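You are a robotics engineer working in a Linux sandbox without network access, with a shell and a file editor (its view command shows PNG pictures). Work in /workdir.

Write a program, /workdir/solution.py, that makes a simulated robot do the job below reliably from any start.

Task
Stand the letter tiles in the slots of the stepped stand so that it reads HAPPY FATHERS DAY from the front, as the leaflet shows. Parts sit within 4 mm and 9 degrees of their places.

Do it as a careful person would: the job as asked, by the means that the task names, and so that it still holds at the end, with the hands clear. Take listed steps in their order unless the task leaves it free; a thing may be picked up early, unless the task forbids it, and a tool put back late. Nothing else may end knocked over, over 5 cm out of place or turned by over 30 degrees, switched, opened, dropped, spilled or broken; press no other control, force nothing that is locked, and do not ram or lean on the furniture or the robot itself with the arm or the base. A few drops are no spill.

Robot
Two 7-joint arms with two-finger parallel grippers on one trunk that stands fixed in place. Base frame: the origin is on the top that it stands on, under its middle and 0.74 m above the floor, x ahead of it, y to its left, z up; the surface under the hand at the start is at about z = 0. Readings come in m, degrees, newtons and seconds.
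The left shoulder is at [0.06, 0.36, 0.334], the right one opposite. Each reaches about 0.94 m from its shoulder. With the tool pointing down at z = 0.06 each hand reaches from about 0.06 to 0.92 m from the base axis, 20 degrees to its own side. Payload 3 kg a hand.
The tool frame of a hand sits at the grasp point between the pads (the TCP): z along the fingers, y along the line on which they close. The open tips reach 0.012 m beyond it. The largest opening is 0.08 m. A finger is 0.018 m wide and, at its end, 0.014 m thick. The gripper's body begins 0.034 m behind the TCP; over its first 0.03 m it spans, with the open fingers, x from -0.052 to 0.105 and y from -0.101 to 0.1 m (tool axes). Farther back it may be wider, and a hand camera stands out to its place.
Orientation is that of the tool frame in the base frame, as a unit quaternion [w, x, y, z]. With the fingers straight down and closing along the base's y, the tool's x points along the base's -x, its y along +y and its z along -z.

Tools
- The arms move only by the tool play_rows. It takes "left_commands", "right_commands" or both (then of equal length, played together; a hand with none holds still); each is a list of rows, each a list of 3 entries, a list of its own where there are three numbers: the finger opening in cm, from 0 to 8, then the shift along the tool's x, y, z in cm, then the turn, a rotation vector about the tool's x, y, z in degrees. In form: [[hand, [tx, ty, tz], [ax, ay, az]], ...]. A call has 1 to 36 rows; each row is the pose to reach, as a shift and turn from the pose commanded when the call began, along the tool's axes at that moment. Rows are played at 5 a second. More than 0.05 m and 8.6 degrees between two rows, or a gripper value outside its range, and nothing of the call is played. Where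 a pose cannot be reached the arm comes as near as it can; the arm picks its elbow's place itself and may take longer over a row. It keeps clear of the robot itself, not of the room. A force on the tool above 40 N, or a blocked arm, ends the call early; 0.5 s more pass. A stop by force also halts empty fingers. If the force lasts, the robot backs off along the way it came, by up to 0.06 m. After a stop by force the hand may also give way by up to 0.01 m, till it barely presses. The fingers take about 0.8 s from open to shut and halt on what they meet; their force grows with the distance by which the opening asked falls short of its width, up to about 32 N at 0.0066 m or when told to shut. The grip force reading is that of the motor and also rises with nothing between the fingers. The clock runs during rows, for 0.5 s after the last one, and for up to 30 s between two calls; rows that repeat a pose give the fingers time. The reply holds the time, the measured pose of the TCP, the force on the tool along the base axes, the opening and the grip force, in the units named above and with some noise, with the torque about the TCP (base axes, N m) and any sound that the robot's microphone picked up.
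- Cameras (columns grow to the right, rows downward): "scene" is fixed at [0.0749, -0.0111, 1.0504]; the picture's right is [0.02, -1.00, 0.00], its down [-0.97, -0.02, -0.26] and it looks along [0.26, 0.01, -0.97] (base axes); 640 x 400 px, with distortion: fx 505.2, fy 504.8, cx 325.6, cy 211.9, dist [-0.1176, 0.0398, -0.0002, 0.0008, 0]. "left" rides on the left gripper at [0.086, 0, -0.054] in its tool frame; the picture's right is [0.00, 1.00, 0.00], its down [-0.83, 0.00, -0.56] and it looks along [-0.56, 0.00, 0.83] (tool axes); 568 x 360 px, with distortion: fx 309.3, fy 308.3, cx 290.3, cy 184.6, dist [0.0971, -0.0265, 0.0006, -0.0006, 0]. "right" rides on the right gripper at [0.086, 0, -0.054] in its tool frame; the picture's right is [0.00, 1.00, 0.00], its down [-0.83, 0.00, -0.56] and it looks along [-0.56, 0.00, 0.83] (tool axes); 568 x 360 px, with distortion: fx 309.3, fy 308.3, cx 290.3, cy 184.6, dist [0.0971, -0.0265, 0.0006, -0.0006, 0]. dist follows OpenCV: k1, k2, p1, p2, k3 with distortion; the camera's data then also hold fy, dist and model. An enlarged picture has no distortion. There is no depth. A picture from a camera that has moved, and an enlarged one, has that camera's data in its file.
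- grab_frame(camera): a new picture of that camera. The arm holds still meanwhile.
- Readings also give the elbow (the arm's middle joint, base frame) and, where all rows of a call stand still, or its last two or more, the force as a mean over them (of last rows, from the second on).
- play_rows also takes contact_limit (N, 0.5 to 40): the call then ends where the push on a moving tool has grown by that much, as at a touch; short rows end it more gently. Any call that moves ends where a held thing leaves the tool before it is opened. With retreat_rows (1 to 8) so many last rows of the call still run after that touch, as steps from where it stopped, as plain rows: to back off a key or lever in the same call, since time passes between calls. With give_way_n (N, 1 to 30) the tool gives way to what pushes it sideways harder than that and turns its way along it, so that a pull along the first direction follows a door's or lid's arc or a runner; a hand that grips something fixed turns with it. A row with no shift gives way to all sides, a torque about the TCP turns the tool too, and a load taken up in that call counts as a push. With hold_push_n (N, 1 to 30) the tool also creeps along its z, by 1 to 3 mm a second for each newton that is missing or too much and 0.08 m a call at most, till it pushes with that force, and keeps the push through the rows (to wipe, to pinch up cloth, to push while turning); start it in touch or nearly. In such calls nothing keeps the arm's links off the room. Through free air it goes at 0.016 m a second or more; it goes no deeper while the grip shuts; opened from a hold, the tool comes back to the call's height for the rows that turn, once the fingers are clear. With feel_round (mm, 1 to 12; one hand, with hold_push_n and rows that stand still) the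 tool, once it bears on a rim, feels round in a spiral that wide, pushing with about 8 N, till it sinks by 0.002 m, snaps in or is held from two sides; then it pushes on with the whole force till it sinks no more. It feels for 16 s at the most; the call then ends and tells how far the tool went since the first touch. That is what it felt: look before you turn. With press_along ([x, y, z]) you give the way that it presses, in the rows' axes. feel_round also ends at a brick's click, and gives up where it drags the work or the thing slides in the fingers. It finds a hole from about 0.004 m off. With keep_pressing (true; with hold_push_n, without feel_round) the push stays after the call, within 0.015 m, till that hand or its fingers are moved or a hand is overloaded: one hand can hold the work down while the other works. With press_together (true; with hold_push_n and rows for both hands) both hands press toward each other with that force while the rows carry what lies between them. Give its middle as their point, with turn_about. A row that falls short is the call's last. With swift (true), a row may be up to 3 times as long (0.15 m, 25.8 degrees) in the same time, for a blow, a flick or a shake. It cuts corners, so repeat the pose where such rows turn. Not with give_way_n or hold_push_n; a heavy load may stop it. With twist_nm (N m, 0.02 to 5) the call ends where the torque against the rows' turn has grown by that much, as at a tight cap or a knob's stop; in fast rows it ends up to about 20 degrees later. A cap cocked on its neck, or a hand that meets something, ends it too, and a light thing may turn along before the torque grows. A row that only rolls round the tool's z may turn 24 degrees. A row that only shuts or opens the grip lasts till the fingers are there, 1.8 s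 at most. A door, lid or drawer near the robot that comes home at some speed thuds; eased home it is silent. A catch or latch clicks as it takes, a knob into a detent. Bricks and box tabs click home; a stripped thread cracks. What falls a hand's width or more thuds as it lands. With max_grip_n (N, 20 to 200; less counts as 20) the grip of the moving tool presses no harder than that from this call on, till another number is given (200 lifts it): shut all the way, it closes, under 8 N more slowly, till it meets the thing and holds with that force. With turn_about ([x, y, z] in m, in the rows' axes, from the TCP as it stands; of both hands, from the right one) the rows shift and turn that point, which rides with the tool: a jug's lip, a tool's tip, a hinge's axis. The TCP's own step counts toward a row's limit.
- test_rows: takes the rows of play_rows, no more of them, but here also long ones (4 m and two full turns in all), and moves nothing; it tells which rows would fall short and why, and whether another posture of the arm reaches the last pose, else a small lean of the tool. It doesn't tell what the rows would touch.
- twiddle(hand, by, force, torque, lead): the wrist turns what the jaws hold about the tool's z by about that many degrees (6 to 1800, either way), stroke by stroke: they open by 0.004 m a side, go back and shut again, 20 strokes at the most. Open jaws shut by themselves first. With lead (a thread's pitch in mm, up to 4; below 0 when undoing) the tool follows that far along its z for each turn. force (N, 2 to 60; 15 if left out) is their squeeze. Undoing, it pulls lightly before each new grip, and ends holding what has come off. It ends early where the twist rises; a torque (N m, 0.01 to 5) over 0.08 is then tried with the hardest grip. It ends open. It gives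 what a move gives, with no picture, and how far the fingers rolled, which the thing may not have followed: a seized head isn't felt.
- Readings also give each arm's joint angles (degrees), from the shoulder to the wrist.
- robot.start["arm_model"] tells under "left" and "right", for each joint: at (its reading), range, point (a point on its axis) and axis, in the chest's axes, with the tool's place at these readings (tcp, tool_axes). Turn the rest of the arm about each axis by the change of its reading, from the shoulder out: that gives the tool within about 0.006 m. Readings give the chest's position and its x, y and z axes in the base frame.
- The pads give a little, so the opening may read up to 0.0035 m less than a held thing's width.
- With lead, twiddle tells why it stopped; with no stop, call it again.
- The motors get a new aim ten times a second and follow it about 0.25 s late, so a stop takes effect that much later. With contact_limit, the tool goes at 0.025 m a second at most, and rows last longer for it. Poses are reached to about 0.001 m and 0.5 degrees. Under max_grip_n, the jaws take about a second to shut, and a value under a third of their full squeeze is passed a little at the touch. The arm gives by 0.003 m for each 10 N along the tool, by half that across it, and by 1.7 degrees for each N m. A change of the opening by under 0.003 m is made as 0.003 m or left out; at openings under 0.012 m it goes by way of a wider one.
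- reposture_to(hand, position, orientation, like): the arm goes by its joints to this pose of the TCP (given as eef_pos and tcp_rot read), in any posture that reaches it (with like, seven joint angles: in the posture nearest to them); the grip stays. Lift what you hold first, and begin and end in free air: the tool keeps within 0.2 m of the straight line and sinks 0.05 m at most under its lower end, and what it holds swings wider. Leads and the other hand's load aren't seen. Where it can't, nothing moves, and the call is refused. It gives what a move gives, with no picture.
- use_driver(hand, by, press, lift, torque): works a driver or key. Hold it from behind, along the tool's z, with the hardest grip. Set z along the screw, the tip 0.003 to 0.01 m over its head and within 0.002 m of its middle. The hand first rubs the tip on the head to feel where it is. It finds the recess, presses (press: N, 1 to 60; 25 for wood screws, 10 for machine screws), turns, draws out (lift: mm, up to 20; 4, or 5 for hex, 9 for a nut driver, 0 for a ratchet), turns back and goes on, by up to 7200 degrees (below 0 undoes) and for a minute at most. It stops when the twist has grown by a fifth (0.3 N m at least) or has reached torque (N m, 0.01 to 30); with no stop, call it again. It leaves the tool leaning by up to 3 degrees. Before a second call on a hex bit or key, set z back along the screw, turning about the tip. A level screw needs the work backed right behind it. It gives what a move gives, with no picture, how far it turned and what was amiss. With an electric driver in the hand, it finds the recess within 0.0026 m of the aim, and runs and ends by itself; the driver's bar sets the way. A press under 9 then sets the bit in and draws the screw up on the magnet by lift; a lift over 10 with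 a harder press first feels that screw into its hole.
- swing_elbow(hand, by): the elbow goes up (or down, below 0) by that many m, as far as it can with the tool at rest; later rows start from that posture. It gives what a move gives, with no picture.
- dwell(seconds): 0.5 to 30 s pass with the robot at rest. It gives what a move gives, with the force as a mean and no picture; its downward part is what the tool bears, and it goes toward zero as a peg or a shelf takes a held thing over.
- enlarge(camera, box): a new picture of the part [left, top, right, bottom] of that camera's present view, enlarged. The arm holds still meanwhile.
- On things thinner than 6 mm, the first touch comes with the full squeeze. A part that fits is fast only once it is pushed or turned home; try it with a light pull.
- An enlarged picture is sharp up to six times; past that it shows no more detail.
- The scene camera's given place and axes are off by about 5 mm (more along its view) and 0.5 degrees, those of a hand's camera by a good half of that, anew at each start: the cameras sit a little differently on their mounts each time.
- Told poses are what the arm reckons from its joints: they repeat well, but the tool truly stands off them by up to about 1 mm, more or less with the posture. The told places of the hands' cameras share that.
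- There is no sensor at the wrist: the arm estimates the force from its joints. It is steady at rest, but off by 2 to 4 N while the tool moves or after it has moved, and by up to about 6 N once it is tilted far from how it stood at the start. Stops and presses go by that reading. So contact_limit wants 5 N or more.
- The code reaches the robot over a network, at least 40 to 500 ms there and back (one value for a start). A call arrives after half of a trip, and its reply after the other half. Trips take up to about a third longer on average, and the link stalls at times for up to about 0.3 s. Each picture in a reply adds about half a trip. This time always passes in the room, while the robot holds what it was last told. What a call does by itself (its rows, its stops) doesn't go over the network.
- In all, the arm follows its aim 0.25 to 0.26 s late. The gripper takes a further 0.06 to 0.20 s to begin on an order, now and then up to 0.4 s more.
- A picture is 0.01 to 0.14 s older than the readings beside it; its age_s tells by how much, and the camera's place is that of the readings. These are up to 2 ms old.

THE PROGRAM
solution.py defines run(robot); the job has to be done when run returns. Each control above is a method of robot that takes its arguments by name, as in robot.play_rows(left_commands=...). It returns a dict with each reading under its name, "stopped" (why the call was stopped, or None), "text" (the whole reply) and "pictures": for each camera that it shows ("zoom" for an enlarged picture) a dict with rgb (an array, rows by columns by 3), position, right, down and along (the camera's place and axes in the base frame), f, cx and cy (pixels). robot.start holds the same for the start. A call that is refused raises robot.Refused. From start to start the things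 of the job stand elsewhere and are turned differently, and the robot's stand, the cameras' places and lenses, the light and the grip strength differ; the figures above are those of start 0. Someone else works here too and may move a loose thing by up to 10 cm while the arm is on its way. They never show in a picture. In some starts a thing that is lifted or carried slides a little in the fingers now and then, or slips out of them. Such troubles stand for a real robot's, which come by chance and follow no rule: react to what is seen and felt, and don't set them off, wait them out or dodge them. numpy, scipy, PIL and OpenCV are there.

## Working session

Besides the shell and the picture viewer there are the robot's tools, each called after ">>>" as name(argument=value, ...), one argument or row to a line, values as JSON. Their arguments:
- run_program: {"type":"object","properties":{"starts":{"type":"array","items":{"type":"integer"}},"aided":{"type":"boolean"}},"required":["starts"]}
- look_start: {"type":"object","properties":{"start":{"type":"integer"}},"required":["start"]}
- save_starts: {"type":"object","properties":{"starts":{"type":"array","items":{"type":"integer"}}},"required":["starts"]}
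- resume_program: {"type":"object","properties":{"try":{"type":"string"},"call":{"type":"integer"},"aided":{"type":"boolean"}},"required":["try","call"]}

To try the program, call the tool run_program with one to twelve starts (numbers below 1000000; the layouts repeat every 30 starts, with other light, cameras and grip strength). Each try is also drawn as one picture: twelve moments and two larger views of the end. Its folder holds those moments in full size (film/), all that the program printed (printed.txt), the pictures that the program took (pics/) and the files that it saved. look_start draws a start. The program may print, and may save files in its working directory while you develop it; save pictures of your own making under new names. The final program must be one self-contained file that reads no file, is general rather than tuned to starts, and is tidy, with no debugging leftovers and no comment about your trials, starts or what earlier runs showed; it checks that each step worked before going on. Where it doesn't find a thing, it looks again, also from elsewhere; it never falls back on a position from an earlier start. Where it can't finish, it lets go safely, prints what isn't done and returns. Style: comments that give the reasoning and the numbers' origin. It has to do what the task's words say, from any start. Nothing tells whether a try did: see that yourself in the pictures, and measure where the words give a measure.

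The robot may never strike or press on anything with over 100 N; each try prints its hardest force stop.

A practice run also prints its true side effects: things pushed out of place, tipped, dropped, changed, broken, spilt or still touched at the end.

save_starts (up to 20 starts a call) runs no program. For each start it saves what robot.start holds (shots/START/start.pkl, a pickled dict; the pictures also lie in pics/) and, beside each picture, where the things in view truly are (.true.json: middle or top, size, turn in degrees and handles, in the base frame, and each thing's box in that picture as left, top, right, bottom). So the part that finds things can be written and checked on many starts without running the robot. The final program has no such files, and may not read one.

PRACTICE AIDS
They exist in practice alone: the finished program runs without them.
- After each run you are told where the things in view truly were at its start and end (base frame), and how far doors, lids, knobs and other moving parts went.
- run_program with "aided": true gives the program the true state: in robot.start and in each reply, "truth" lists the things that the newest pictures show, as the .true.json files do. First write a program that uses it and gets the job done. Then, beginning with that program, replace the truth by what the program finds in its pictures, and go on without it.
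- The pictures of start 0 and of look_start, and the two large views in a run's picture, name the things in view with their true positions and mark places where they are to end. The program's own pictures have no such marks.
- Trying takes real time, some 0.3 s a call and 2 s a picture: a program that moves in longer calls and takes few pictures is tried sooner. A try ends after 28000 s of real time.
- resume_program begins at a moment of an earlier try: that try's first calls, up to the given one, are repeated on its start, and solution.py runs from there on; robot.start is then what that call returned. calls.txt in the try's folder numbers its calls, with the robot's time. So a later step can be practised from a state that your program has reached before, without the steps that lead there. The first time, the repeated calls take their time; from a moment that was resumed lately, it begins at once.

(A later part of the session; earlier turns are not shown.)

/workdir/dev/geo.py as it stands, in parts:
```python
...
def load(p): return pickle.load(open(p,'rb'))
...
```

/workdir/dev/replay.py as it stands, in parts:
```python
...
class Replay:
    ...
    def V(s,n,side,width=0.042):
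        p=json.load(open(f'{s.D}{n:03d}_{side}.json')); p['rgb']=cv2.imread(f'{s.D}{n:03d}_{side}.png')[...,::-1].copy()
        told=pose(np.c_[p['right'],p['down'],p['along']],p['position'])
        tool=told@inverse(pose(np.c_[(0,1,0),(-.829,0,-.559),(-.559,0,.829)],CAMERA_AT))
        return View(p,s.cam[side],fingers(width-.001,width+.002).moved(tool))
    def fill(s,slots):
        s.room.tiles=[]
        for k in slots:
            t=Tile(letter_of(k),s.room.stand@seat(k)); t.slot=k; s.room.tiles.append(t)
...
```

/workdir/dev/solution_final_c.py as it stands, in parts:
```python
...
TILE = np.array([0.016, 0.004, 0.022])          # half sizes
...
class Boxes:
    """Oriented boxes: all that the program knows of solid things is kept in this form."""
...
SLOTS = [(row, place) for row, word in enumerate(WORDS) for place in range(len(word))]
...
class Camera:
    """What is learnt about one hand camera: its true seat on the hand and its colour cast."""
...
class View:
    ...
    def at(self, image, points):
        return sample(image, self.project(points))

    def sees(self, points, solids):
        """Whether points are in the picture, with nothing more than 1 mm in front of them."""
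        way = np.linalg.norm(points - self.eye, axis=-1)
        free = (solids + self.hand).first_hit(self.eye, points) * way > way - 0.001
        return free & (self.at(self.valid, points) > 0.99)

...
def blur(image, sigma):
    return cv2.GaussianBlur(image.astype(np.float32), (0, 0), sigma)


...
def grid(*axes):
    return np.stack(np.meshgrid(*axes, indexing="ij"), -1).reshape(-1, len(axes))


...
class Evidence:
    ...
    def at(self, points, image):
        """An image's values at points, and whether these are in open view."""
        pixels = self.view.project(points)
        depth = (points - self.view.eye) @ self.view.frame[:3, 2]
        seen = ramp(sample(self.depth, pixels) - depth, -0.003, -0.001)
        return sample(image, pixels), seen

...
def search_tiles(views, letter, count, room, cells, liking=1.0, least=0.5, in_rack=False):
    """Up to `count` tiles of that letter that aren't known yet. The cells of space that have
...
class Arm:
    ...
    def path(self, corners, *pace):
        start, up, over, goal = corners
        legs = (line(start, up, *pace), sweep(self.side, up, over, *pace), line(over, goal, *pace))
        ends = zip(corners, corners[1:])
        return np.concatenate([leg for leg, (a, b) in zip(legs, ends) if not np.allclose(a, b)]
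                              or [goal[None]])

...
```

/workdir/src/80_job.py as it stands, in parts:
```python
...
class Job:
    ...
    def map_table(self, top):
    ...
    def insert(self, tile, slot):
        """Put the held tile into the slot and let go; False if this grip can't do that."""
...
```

```bash
cd /workdir && cp dev/solution_final_c.py solution.py && ls runs/035_start233/pics/*.png | sed 's/.*\///; s/.png//' | sort -n | tr '\n' ' ' ; echo; cat src/50_tiles.py; cat dev/debug.py
```

```text
000_left 000_right 000_scene 009_right 013_right 017_right 024_right 028_right 031_right 035_right 039_right 050_left 054_left 057_left 061_left 065_left 069_left 072_left 088_right 097_right 100_right 105_right 110_right 117_right 125_right 129_right 134_right 143_right 151_right 154_right 159_right 167_right 180_left 188_left 192_left 196_left 202_left 210_left 213_left 218_left 221_left 227_left 235_left 239_left 244_left 250_left 258_left 261_left 266_left 272_left 280_left 283_left 287_left 295_left 302_left 306_left 310_left 317_left 330_right 338_right 341_right 345_right 348_right 355_right 362_right 365_right 369_right 373_right 379_right 386_right 390_right 395_right 401_right 407_right 415_right 419_right 423_right 436_left 443_left 447_left 452_left 465_right 482_right 485_right 489_right 493_right 499_right 502_right 522_left 532_left 535_left 541_left 548_left 557_left 566_left 582_left 593_left 596_left 601_left 610_left 619_left 626_left 643_left 653_left 656_left 659_left 662_left 667_left 676_left 684_left 695_left 715_left 725_left 728_left 733_left 743_left 751_left 759_left 776_left 786_left 789_left 794_left 801_left 812_left 820_left 835_left 845_left 849_left 854_left 861_left 870_left 878_left 885_left 888_left 900_left 910_left 913_left 918_left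 926_left 932_left 939_left 955_left 966_left 969_left 974_left 981_left 988_left 997_left 1014_left 1020_left 1023_left 1028_left 1035_left 1042_left 1050_left 1057_left 1060_left 1071_left 1082_left 1085_left 1091_left 1098_left 1107_left 1115_left 1132_left 1143_left 1146_left 1151_left 1159_left 1166_left 1175_left 

# ------------------------------------------------------------------------------ finding the tiles

DARK_INK = "AD"
FLIPS = pose(np.array([np.diag(d) for d in ((1, 1, 1), (-1, -1, 1), (-1, 1, -1), (1, -1, -1))]))
RESTING = pose(np.array([np.eye(3), turn("x", 180), turn("y", 90), turn("y", -90),
                         turn("x", 90), turn("x", -90)]))


def turned_like(frame, other):
    """Of the four poses with the same outline, the one that is turned least from the other."""
    return min(frame @ FLIPS, key=lambda flipped: difference(flipped, other)[1])


def face_points(axis, counts):
    """The middles of a grid of patches on the tile's face across that axis, on its + side."""
    return grid(*[[1.0] if k == axis else (np.arange(n) + 0.5) / n * 2 - 1
                  for k, n in enumerate(counts)]) * TILE


FACES = [face_points(axis, (8, 2, 10)) for axis in range(3)]
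# The tile's edges are rounded. These points lie on the middles of the roundings.
ROUNDING = 0.001
TILE_EDGES = np.array([
    point for k in range(3)
    for corner in CORNERS[CORNERS[:, k] > 0] * (TILE - ROUNDING * (1 - np.sqrt(0.5)))
    for point in edge(corner, corner * (1 - 2 * np.eye(3)[k]), 3 if k == 1 else 10)])
INK_COLUMNS = 13
INK_POINTS = grid(np.arange(0.018, -0.015, -0.002), [-TILE[1]],
                  np.linspace(-0.012, 0.012, INK_COLUMNS))[:, ::-1]


def showing(eyes):
    """Which of the tile's edge points each eye sees. An edge between two faces is left out where
    one of them is seen at a grazing angle, as it would be mistaken for the outline next to it."""
    facing = ((eyes[:, None] - TILE_EDGES[:, :3]) * np.sign(TILE_EDGES[:, :3])
              / np.linalg.norm(eyes, axis=1)[:, None, None])
    facing = facing[:, TILE_EDGES[:, 3:6] == 0].reshape(len(eyes), -1, 2)
    return (facing.max(2) > 0) & ((facing.min(2) < 0) | (facing.min(2) > 0.25))


def tile_outline(eye):
    """The edge points that an eye sees. The outline lies where its rays graze the roundings."""
    edges = TILE_EDGES[showing(eye[None])[0]]
    middle = np.sign(edges[:, :3]) * (edges[:, 3:6] == 0) * np.sqrt(0.5)
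    graze = np.cross(edges[:, 3:6], eye - edges[:, :3])
    graze *= (np.sign((graze * middle).sum(1)) / np.linalg.norm(graze, axis=1))[:, None]
    outer = (graze * middle).min(1, keepdims=True) >= 0
    edges[:, :3] += ROUNDING * (graze - middle) * outer
    edges[:, 6:9] = graze * outer
    return edges


@functools.cache
def glyph(letter):
    """How bright the letter makes a tile's face at the INK_POINTS. It is drawn in plain strokes
    at a pixel a millimetre: 20 mm high, 18 mm wide, and 5 mm above the face's middle."""
    page = np.zeros((200, 200), np.uint8)
    cv2.putText(page, letter, (30, 160), cv2.FONT_HERSHEY_SIMPLEX, 5, 255, 26)
    x, y, width, height = cv2.boundingRect(page)
    ink = cv2.resize(page[y:y + height, x:x + width], (18, 20), interpolation=cv2.INTER_AREA)
    face = blur(np.pad(ink, ((7, 17), (7, 7))) * (-1.0 if letter in DARK_INK else 1.0), 1.2)
    return sample(face, INK_POINTS[:, ::2] * (1000, -1000) + (15.5, 21.5))


def likeness(light, seen, letter):
    """How well the brightness at the INK_POINTS that are seen shows the letter, as a correlation:
    0.65 or more for the right one, and 0.2 less or worse if it is upside down. A tile's foot
    lies in shade, so each row of points counts only by how it differs from its own mean."""
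    def rows(values):
        return values.reshape(values.shape[:-1] + (-1, INK_COLUMNS))

    def mean(values, axes=(-2, -1), **options):
        return (values * rows(seen)).sum(axes, **options) / (rows(seen).sum(axes, **options) + 1e-9)

    light, ink = (a - mean(a, -1, keepdims=True) for a in (rows(light), rows(glyph(letter))))
    spread = [np.sqrt(mean(a * a)) + 1e-9 for a in (light, ink)]
    # A letter makes the logarithm of the brightness vary by 0.12 or more; grain makes far less.
    return mean(light * ink) / spread[0] / spread[1] * ramp(spread[0], 0.04, 0.08)


def read_face(view, frame, letter, solids):
    """The likeness of a tile's front at this pose to the letter; None if the view misses it."""
    points, way = apply(frame, INK_POINTS), view.eye - frame[:3, 3]
    seen, ink = view.sees(points, solids), glyph(letter)
    if -way @ frame[:3, 1] < 0.25 * np.linalg.norm(way) or ink[seen].sum() / ink.sum() < 0.5:
        return None
    return likeness(view.at(view.tones.mean(2), points), seen, letter)


class Evidence:
    """What one view says about where a tile of one letter is. Its image tells for each pixel
    how much it looks like the tile's paint, from -1 to 1."""

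    def __init__(self, view, letter, room, distance):
        self.view, self.letter, self.light = view, letter, view.tones.mean(2)
        self.millimetre = 0.001 * view.focal[0] / distance
        self.depth = np.minimum(view.depth(room.solids() + TABLE), 10)
        paint, width = self.paint(letter, room).astype(np.float32), int(3 * self.millimetre) * 2 + 1
        stroke = cv2.getStructuringElement(cv2.MORPH_ELLIPSE, (width, width))
        paint = cv2.morphologyEx(paint, cv2.MORPH_CLOSE, stroke)     # paints the letter over
        # Tiles that are known already, and the fingers, speak neither for nor against a pose;
        # nor do the leaflet's paper and the letters of the others for a white tile.
        known = view.hand + room.tile_boxes(letter)
        if letter == "D":
            known += room.leaflet + room.tile_boxes()
        self.image = blur((2 * paint - 1) * view.valid * np.isinf(view.depth(known)), 0.7)
        self.depth = np.minimum(self.depth, view.depth(view.hand) + 0.003)

    def paint(self, letter, room):
        if letter in PAINTS:
            return painted(self.view, letter)
        # Black and white have no hue. They stand out by brightness from what is round them,
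        # and black reflects under a third of what the brighter parts of a picture do.
        tint, level = np.linalg.norm(self.view.hue, axis=2), self.view.tones.max(2)
        light = level - cv2.medianBlur((level * 40).astype(np.uint8), 151) / 40
        if letter == "S":
            return ramp(tint, 0.36, 0.24) * np.maximum(
                ramp(light, -0.45, -0.7), ramp(level - np.percentile(level, 90), -1.0, -1.3))
        # Wood throws half its tint on a white face. In shade a white face is as grey as the
        # table or darker, so grey counts as undecided, unless it is bright or hides wood.
        on_wood = cv2.erode(np.isfinite(self.view.depth(room.woodwork())) * 1.0, np.ones((5, 5)))
        wood_tint = np.median(tint[on_wood > 0]) if on_wood.sum() > 5000 else 0.33
        white = np.maximum(on_wood * ramp(light, -0.65, -0.45), ramp(light, 0.08, 0.18))
        return ramp(tint / wood_tint, 0.8, 0.55) * (0.47 + 0.53 * white)

    def spots(self):
        """The evidence without specks, and without areas far larger than a tile. Smeared over
        35 mm, a tile's own evidence comes to 0.2 at most."""
        large = blur(np.maximum(self.image, 0), 35 * self.millimetre)
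        return np.minimum(blur(self.image, 1.5 * self.millimetre), ramp(large, 0.4, 0.25))

    def at(self, points, image):
        """An image's values at points, and whether these are in open view."""
        pixels = self.view.project(points)
        depth = (points - self.view.eye) @ self.view.frame[:3, 2]
        seen = ramp(sample(self.depth, pixels) - depth, -0.003, -0.001)
        return sample(image, pixels), seen

    def cover(self, frames):
        """The evidence summed over the outline of a tile at each pose, and the area of that."""
        eye = apply(inverse(frames), self.view.eye[None])[:, 0]
        total, area = 0, 0
        for axis, face in enumerate(FACES):
            points = face * np.where(np.arange(3) == axis, np.sign(eye), 1)[:, None]
            patch = (4 * TILE.prod() / TILE[axis] / len(face)
                     * np.maximum(abs(eye[:, axis]) - TILE[axis], 0) / np.linalg.norm(eye, axis=1))
            value, seen = self.at(apply(frames, points), self.image)
            total, area = total + patch * (value * seen).sum(1), area + patch * seen.sum(1)
        return total, area

    def score(self, frames):
        """Paint, edges and letter, each scaled to about 1 for a tile in full view. Paint draws
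        a pose in from afar; the others place the black and the white tile on grounds like them."""
        eyes = apply(inverse(frames), self.view.eye[None])[:, 0]
        points = apply(frames, TILE_EDGES[:, :3])
        along = (self.view.project(apply(frames, TILE_EDGES[:, :3] + 0.002 * TILE_EDGES[:, 3:6]))
                 - self.view.project(points)) @ (1, 1j)
        lines, seen = self.at(points, self.view.lines)
        agree = -(lines @ (1, -1j) * along ** 2).real / (abs(along) + 1e-9)
        edges = (agree * seen * showing(eyes)).sum(1) / (100 * self.millimetre)
        light, seen = self.at(apply(frames, INK_POINTS), self.light)
        facing = ramp(-eyes[:, 1] / np.linalg.norm(eyes, axis=1), 0.1, 0.3)
        letter = likeness(light, seen, self.letter) * seen.mean(1) * facing
        return self.cover(frames)[0] / 0.001 + edges + letter


def match_tile(evidence, seeds, doubt, room, prior=None):
    """Fit a tile roughly to the evidence and then finely to the edges. Gives its pose and a
    grade: the share of its edges that are found, lessened where its inside has the wrong colour.
    Shade and glare change colours, so they count less where the tile is expected anyway; for
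    the white tile it is enough that they don't speak against it."""
    def score(frames):
        return sum(e.score(frames) for e in evidence)

    def solids(frame):
        return room.solids() + TABLE

    views = [e.view for e in evidence]
    rough, _ = climb(score, seeds, doubt, keep=min(len(seeds), 24))
    frame, share, _ = fit(views, tile_outline, rough, doubt, solids, (0.002, 0.001, 0.001), prior)
    total, area = np.sum([e.cover(frame[None]) for e in evidence], 0)[:, 0]
    colour = ramp(total / max(area, 2e-4), -0.3, 0.2 if evidence[0].letter != "D" else 0.0)
    return frame, share * (colour * room.admits(frame) if prior is None else max(colour, 0.7))


def search_tiles(views, letter, count, room, cells, liking=1.0, least=0.5, in_rack=False):
    """Up to `count` tiles of that letter that aren't known yet. The cells of space that have
    the tile's colour in the views that see them are tried in turn, the best liked first."""
    if not views:
        return []
    evidence = [Evidence(view, letter, room, view.eye[2]) for view in views]
    value, seen = np.stack([e.at(cells, e.spots() * e.view.valid) for e in evidence], 1)
    votes = np.maximum((value * seen).sum(0) / (seen.sum(0) + 1), 0) * liking
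    rng, found = np.random.default_rng(0), []
    for _ in range(count + 4):
        place = cells[votes.argmax()]
        if votes.max() < 0.03 or sum(grade > 0.75 for _, grade in found) == count:
            break
        near = sorted(evidence, key=lambda e: np.linalg.norm(e.view.eye - place))
        near = [e for e in near if e.view.at(e.view.valid, place[None])[0] > 0][:3]
        places = place + rng.normal(size=(3000, 3)) * 0.009
        spins = turn("z", rng.uniform(0, 180, len(places)))
        if in_rack:
            seeds = pose(spins, places * [1, 1, 0] + UP * (RACK_FLOOR + TILE[2]))
        else:
            seeds = room.laid_down(pose(spins, places) @ RESTING[rng.integers(6, size=len(places))])
        frame, grade = match_tile(near, seeds, level_doubt(0.003, 10), room)
        if not in_rack:
            # It may also lean on something. That is believed only if it fits clearly better.
            seeds = pose(Rotation.random(len(places), random_state=0).as_matrix(), places)
            leaning = match_tile(near, np.r_[frame[None], seeds], free_doubt(0.004, 12), room)
            level = room.laid_down(np.repeat(squared(leaning[0])[None], 6, 0))
            frame, grade = max((frame, grade), match_tile(near, level, level_doubt(0.002, 3), room),
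                               key=lambda match: match[1])
            if leaning[1] > grade + 0.1:
                frame, grade = leaning
        votes[np.linalg.norm((cells - place) * [1, 1, 0.5], axis=1) < 0.015] = 0
        if grade > least and all(difference(frame, other)[0] > 0.02 for other, _ in found):
            found.append((frame, grade))
            votes[Boxes(frame, TILE).distance(cells) < 0.012] = 0
    return sorted(found, key=lambda f: -f[1])[:count]


# ======================= development logging only (never in the final file) =======================
import time as _time, traceback as _tb, pickle as _pk
np.set_printoptions(precision=1, suppress=True, linewidth=200)
_LOG = open('log.txt', 'w'); _S = dict(n=0, clock=0, cpu=_time.process_time())
def _log(*a): print('%6.0f' % _S['clock'], *a, file=_LOG, flush=True)
def _d(a, b):
    s = step_of(inverse(a) @ b); return '%s %s' % (s[:3] * 1000, np.degrees(s[3:]))
def _P(T): return '%s z%s y%s' % ((T[:3, 3] * 1000).round(), (T[:3, 2] * 10).round(), (T[:3, 1] * 10).round())
def _wrap(owner, name, after):
    f = getattr(owner, name) if owner else globals()[name]
    def g(*a, **k):
        r = f(*a, **k); after(r, *a, **k); return r
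    setattr(owner, name, g) if owner else globals().__setitem__(name, g)
class _Robot:
    def __init__(s, r): s.r = r; s.start = r.start; s.Refused = r.Refused
    def __getattr__(s, name):
        def call(**k):
            try: rep = getattr(s.r, name)(**k)
            except s.Refused as e: _log('  REFUSED', name, e); raise
            _S['clock'] = rep.get('clock', _S['clock']); _S['rep'] = rep
            if rep.get('stopped') or (rep.get('heard') and name == 'play_rows'): _log('  STOP', str(rep.get('stopped')).split('hand): ')[-1].replace('the force on the tool ', '')[:40], rep.get('heard'))
            if name == 'play_rows' and 'short' in rep['text'] : _log('  SHORT', rep['text'][max(0, rep['text'].find('short') - 80):][:260].replace('\n', ' '))
            if name == 'test_rows' and 'fall short' in rep['text']: _log('  test:', rep['text'][:170].replace('\n', ' '))
            return rep
        return call
def _photo(v, arm):
    _S['n'] += 1; v.n = _S['n']; rep = _S['rep']; _S['truth'] = rep.get('truth')
    _pk.dump(dict(pic=rep['pictures'][arm.side], tool=arm.tool, width=arm.width, load=arm.load.frames, truth=rep.get('truth'), side=arm.side, mount=arm.camera.mount, cast=arm.camera.cast, room=_state(_S['job'].room)), open('v%03d.pkl' % v.n, 'wb'))
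def _state(room): return dict(stand=room.stand, racks=(room.racks.frames, room.racks.halves), leaflet=(room.leaflet.frames, room.leaflet.halves), spots=room.spots, unseen=(room.unseen.frames, room.unseen.halves), tiles=[{k: v for k, v in vars(t).items() if k != 'grip_costs'} for t in room.tiles])
_wrap(Arm, 'photo', _photo)
def _play(r, arm, path, **k):
    if not r: _log('  play ended', _d(path[-1], arm.tool), _S['rep'][arm.side + '_contact_force'], _S['rep'][arm.side + '_joint angles'])
_wrap(Arm, 'play', _play)
_wrap(None, 'fit_stand', lambda r, v, g, *a: _log('  stand v%d %.2f' % (v.n, r[1]), _d(g, r[0])))
def _match(r, ev, seeds, doubt, room, prior=None):
    _S['last'] = r
    if prior is not None: _log('  tile v%d %.2f' % (ev[0].view.n, r[1]), _d(prior, r[0]))
    elif len(room.tiles) == 15: _log('  match', [e.view.n for e in ev], '%.2f' % r[1], _P(r[0]))
    _pk.dump(r[0], open('v%03d_fit.pkl' % ev[0].view.n, 'wb'))
_wrap(None, 'match_tile', _match)
_wrap(None, 'search_tiles', lambda r, v, c, *a, **k: _log('search', c, ['%.2f %s' % (g, (f[:3, 3] * 1000).round()) for f, g in r]))
_wrap(Job, 'calibrate', lambda r, j, top: _log('calibrate', r, _d(np.eye(4), top.camera.mount), _P(j.room.stand), 'yaw %.2f' % yaw_of(j.room.stand[:3, 0])))
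def _choose(r, j, slot):
    if r[1] is None: _log('CHOOSE none', slot, r[0] and _P(r[0].tile.frame)); return
    t, arm, (g, place, into) = r[0].tile, j.arm, r[1]; G = GRIPS[g]
    _log('CHOOSE', slot, t.letter, _P(t.frame), 'read' if t.read else '', arm.side, 'xyz'[abs(G[:3, 1]).argmax()], 'lean %.0f' % np.degrees(np.arccos(np.clip(-(t.frame @ G)[2, 2], -1, 1))), 'front' if (G[:3, :3] @ CAMERA_AT)[1] < -.02 else 'blind', 'g%d' % g, 'slot' if into else _P(place))
_wrap(Job, 'choose', _choose)
_wrap(Job, 'inspect', lambda r, j: _log('INSPECT', r))
_wrap(Job, 'claim', lambda r, j, t: _log('  claim', t.letter, t.slot, t.read))
def _true(f):
    ts = [t for t in _S.get('truth') or [] if 'tile' in t['name']]
    if not ts: return ''
    t = min(ts, key=lambda t: np.linalg.norm(f[:3, 3] - t['centre']))
    return 'err %s tilt %.0f/%s' % (((f[:3, 3] - t['centre']) * 1000).round(), np.degrees(np.arccos(np.clip(f[2, 2], -1, 1))), t['tilt'])
_wrap(Job, 'find', lambda r, j, t: _log('FOUND', t.letter, _P(t.frame), t.read, _true(t.frame)))
_wrap(Job, 'shove', lambda r, j, p: _log('SHOVE', r, _P(p.tile.frame)))
_wrap(Arm, 'feel_round', lambda r, a: _log('  felt round'))
_rel = Job.release
def _release(j, tile, place): _log('  release', _d(place, j.arm.tool @ j.arm.load.frames[0])); return _rel(j, tile, place)
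Job.release = _release
_init = Job.__init__
def _ji(s, robot): _init(s, robot); _S['job'] = s
Job.__init__ = _ji
_mi = Mishap.__init__
def _m(s, text): _mi(s, text); _log('MISHAP', text)
Mishap.__init__ = _m
_run = run
def run(robot):
    try: _run(_Robot(robot))
    except Exception: print(_tb.format_exc()[-900:])
    _pk.dump(_state(_S['job'].room), open('room.pkl', 'wb'))
    print('clock %.0f cpu %.0f pics %d' % (_S['clock'], _time.process_time() - _S['cpu'], _S['n']))
_wrap(Job, 'make_way', lambda r, j, p: _log('MAKE_WAY', r[1] and r[0].tile.letter))
_wrap(Job, 'settle', lambda r, j, t: _log('SETTLED', t.letter, _P(t.frame), t.resting, _true(t.frame)))
```

```bash
cd /workdir && cat > dev/t_clutter.py <<'EOF'
import sys; sys.path.insert(0,'/workdir/dev')
from replay import *
import pickle
r=Replay('035_start233',(9,17,24,28,31),(50,54,57,61,65)); room=r.room
j=Job.__new__(Job); j.room=room; j.look=lambda *a,**k: r.V(13,'right',.08); j.map_table(r.V(9,'right',.08))
r.fill([s for s in SLOTS if s!=(2,1)])
out=[]; keep={}
for tri in ((548,557,566),(610,619,626),(676,684,695),(733,743,751),(854,861,870)):
    vs=[r.V(n,'left',.054) for n in tri]
    cells=np.array([.235,.561,.006])+grid(*[np.arange(-0.03,0.03,0.004)]*3)
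    f=search_tiles(vs,'A',1,room,cells,least=.5)
    print(tri,[(g,(x[:3,3]*1000),x[2,:3]*100) for x,g in f]); keep[tri]=f[0][0]
    row=[]
    for v in vs:
        ground=cv2.medianBlur((v.tones*40).astype(np.uint8),151)/40
        odd=np.ptp(v.tones-ground,axis=2)
        row.append(np.vstack([v.rgb[...,::-1],np.dstack([np.clip(odd*400,0,255)]*3)]).astype(np.uint8))
    out.append(np.hstack(row))
pickle.dump((keep,room.stand,{k:(c.mount,c.cast) for k,c in r.cam.items()}),open('/tmp/k.pkl','wb'))
cv2.imwrite('/tmp/c.png',np.vstack(out[:2]))
EOF
python3 dev/t_clutter.py
```

```text
0.9921834288692027 [241.9  50.3   0. ]
1.0 [241.9  50.6   0. ]
(548, 557, 566) [(np.float64(0.881578947368421), array([235.3, 562.5,   5.9]), array([   1.1, -100. ,   -0. ]))]
(610, 619, 626) [(np.float64(0.9044117647058824), array([235. , 562.3,   6. ]), array([   1.3, -100. ,   -0.2]))]
(676, 684, 695) [(np.float64(0.9859154929577465), array([235.1, 562.7,   5.8]), array([   0.2, -100. ,   -0.1]))]
(733, 743, 751) [(np.float64(0.9225352112676056), array([235.2, 562.6,   6.1]), array([   0.8, -100. ,   -0. ]))]
(854, 861, 870) [(np.float64(0.8734177215189873), array([235.4, 562.3,   5.7]), array([   0.3, -100. ,   -0.1]))]
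```

View /tmp/c.png

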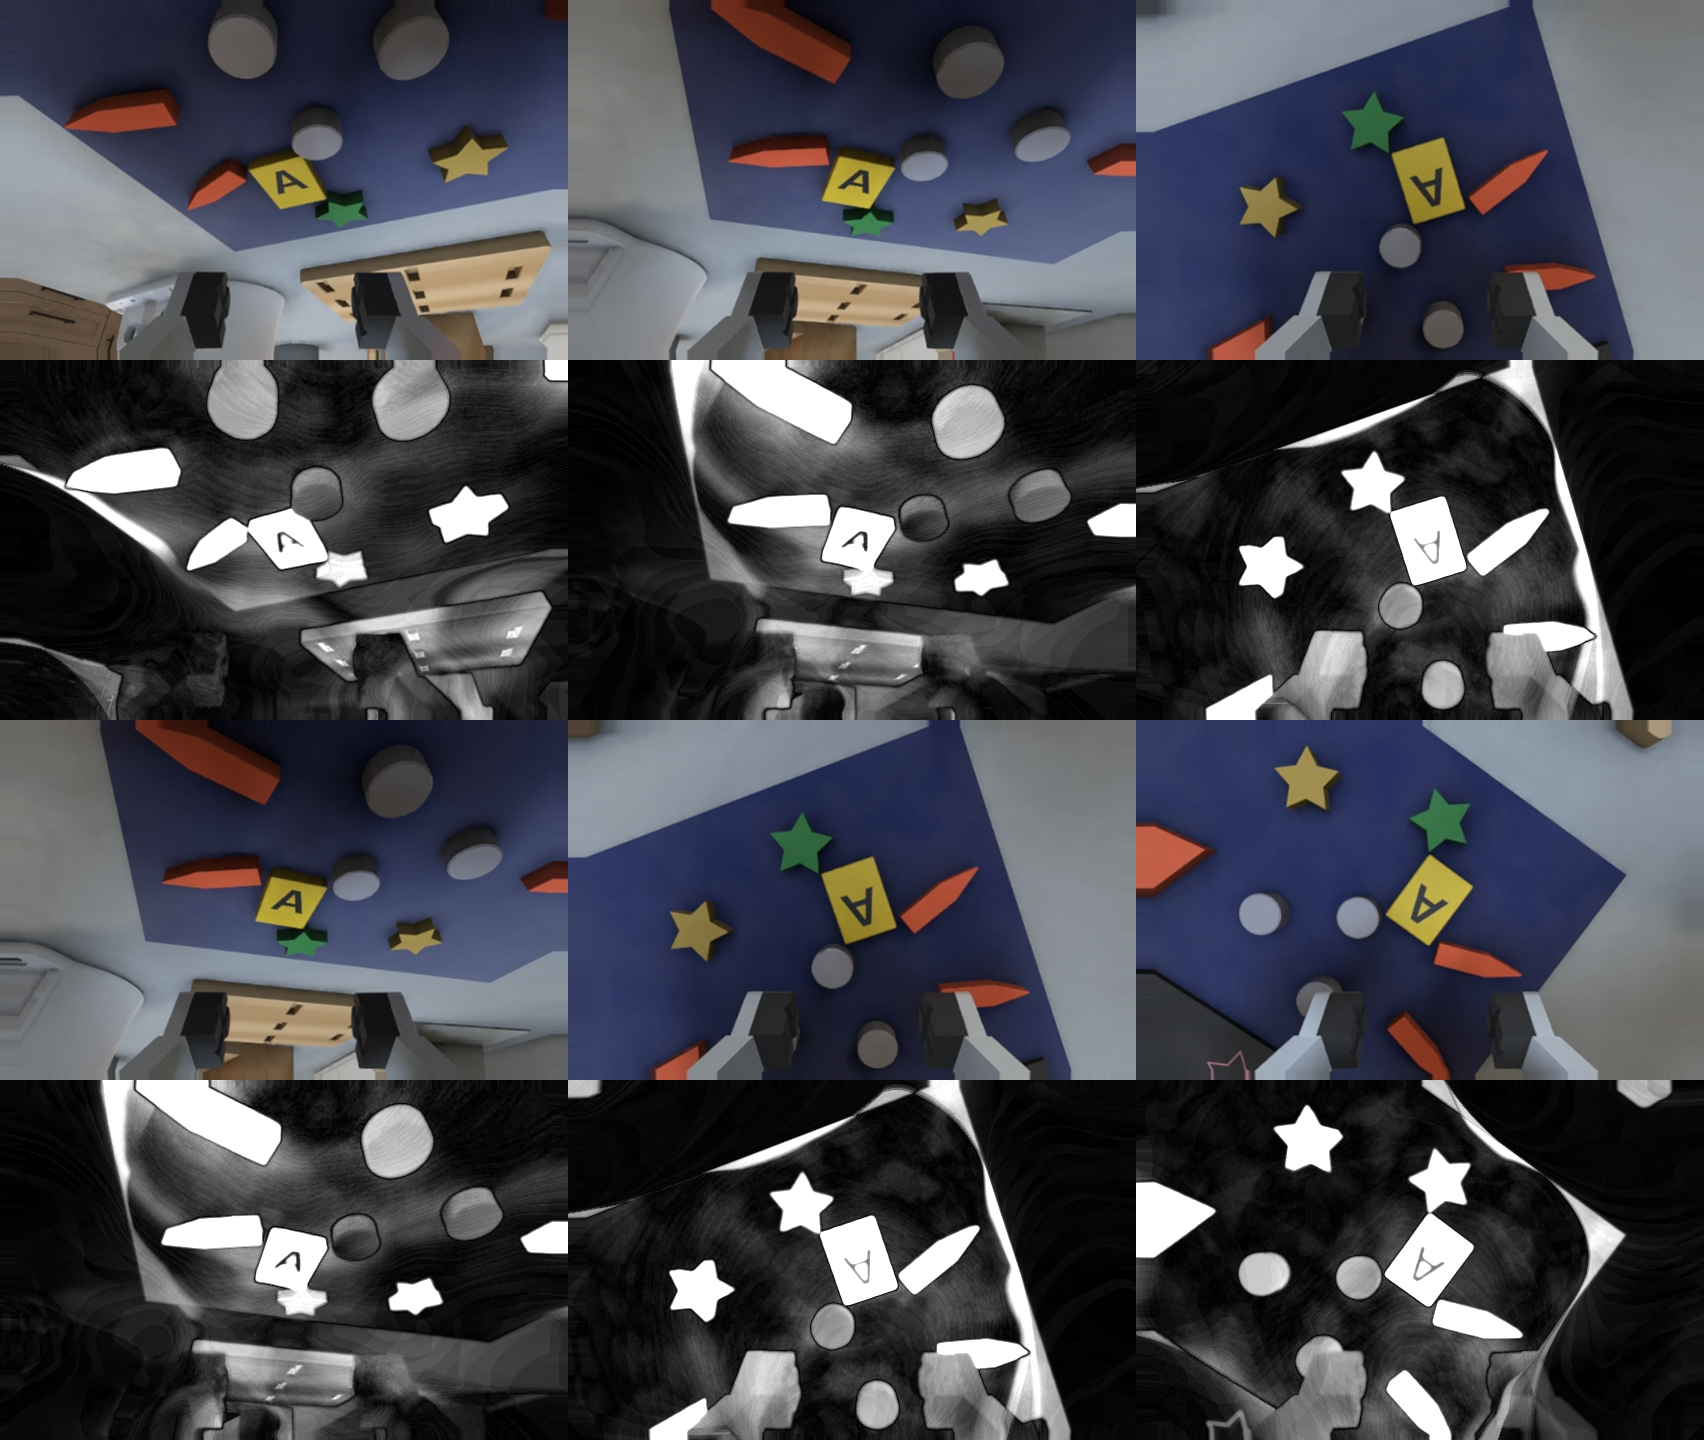

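```bash
cd /workdir && cat > dev/t_clutter2.py <<'EOF'
import sys; sys.path.insert(0,'/workdir/dev')
from replay import *
import pickle
keep,stand,cams=pickle.load(open('/tmp/k.pkl','rb'))
r=Replay.__new__(Replay); r.D='/workdir/runs/035_start233/pics/'; r.cam={k:Camera() for k in cams}
for k in cams: r.cam[k].mount,r.cam[k].cast=cams[k]
def ground(v):
    rough=abs(v.tones-blur(v.tones,2.5)).max(2)>TH
    rough=cv2.morphologyEx(rough.astype(np.uint8),cv2.MORPH_CLOSE,np.ones((5,5)))
    _,labels,stats,_=cv2.connectedComponentsWithStats(1-rough,connectivity=4)
    return (stats[labels,4]>8000)&(labels>0)
TH=float(sys.argv[1])
out=[]
for tri,f in keep.items():
    vs=[r.V(n,'left',.054) for n in tri]
    st=np.arange(-.06,.06,.001); cells=f[:3,3]*[1,1,0]+grid(st,st,[.009])
    free=np.zeros(len(cells),bool); anyseen=free.copy(); row=[]
    for v in vs:
        g=ground(v); seen=v.sees(cells,Boxes(f,TILE+.002)); free|=seen&(v.at(g*1.,cells)>.5); anyseen|=seen
        row.append(cv2.resize((v.rgb[...,::-1]*(0.4+0.6*~g[...,None])+60*~g[...,None]).clip(0,255).astype(np.uint8),(426,270)))
    m=(anyseen&~free).reshape(120,120)*255
    row.append(cv2.resize(np.dstack([m,m,m+100*~anyseen.reshape(120,120)]).astype(np.uint8),(270,270),interpolation=0))
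    out.append(np.hstack(row))
cv2.imwrite('/tmp/c.png',np.vstack(out))
EOF
python3 dev/t_clutter2.py 0.035
```

```text
(no output)
```

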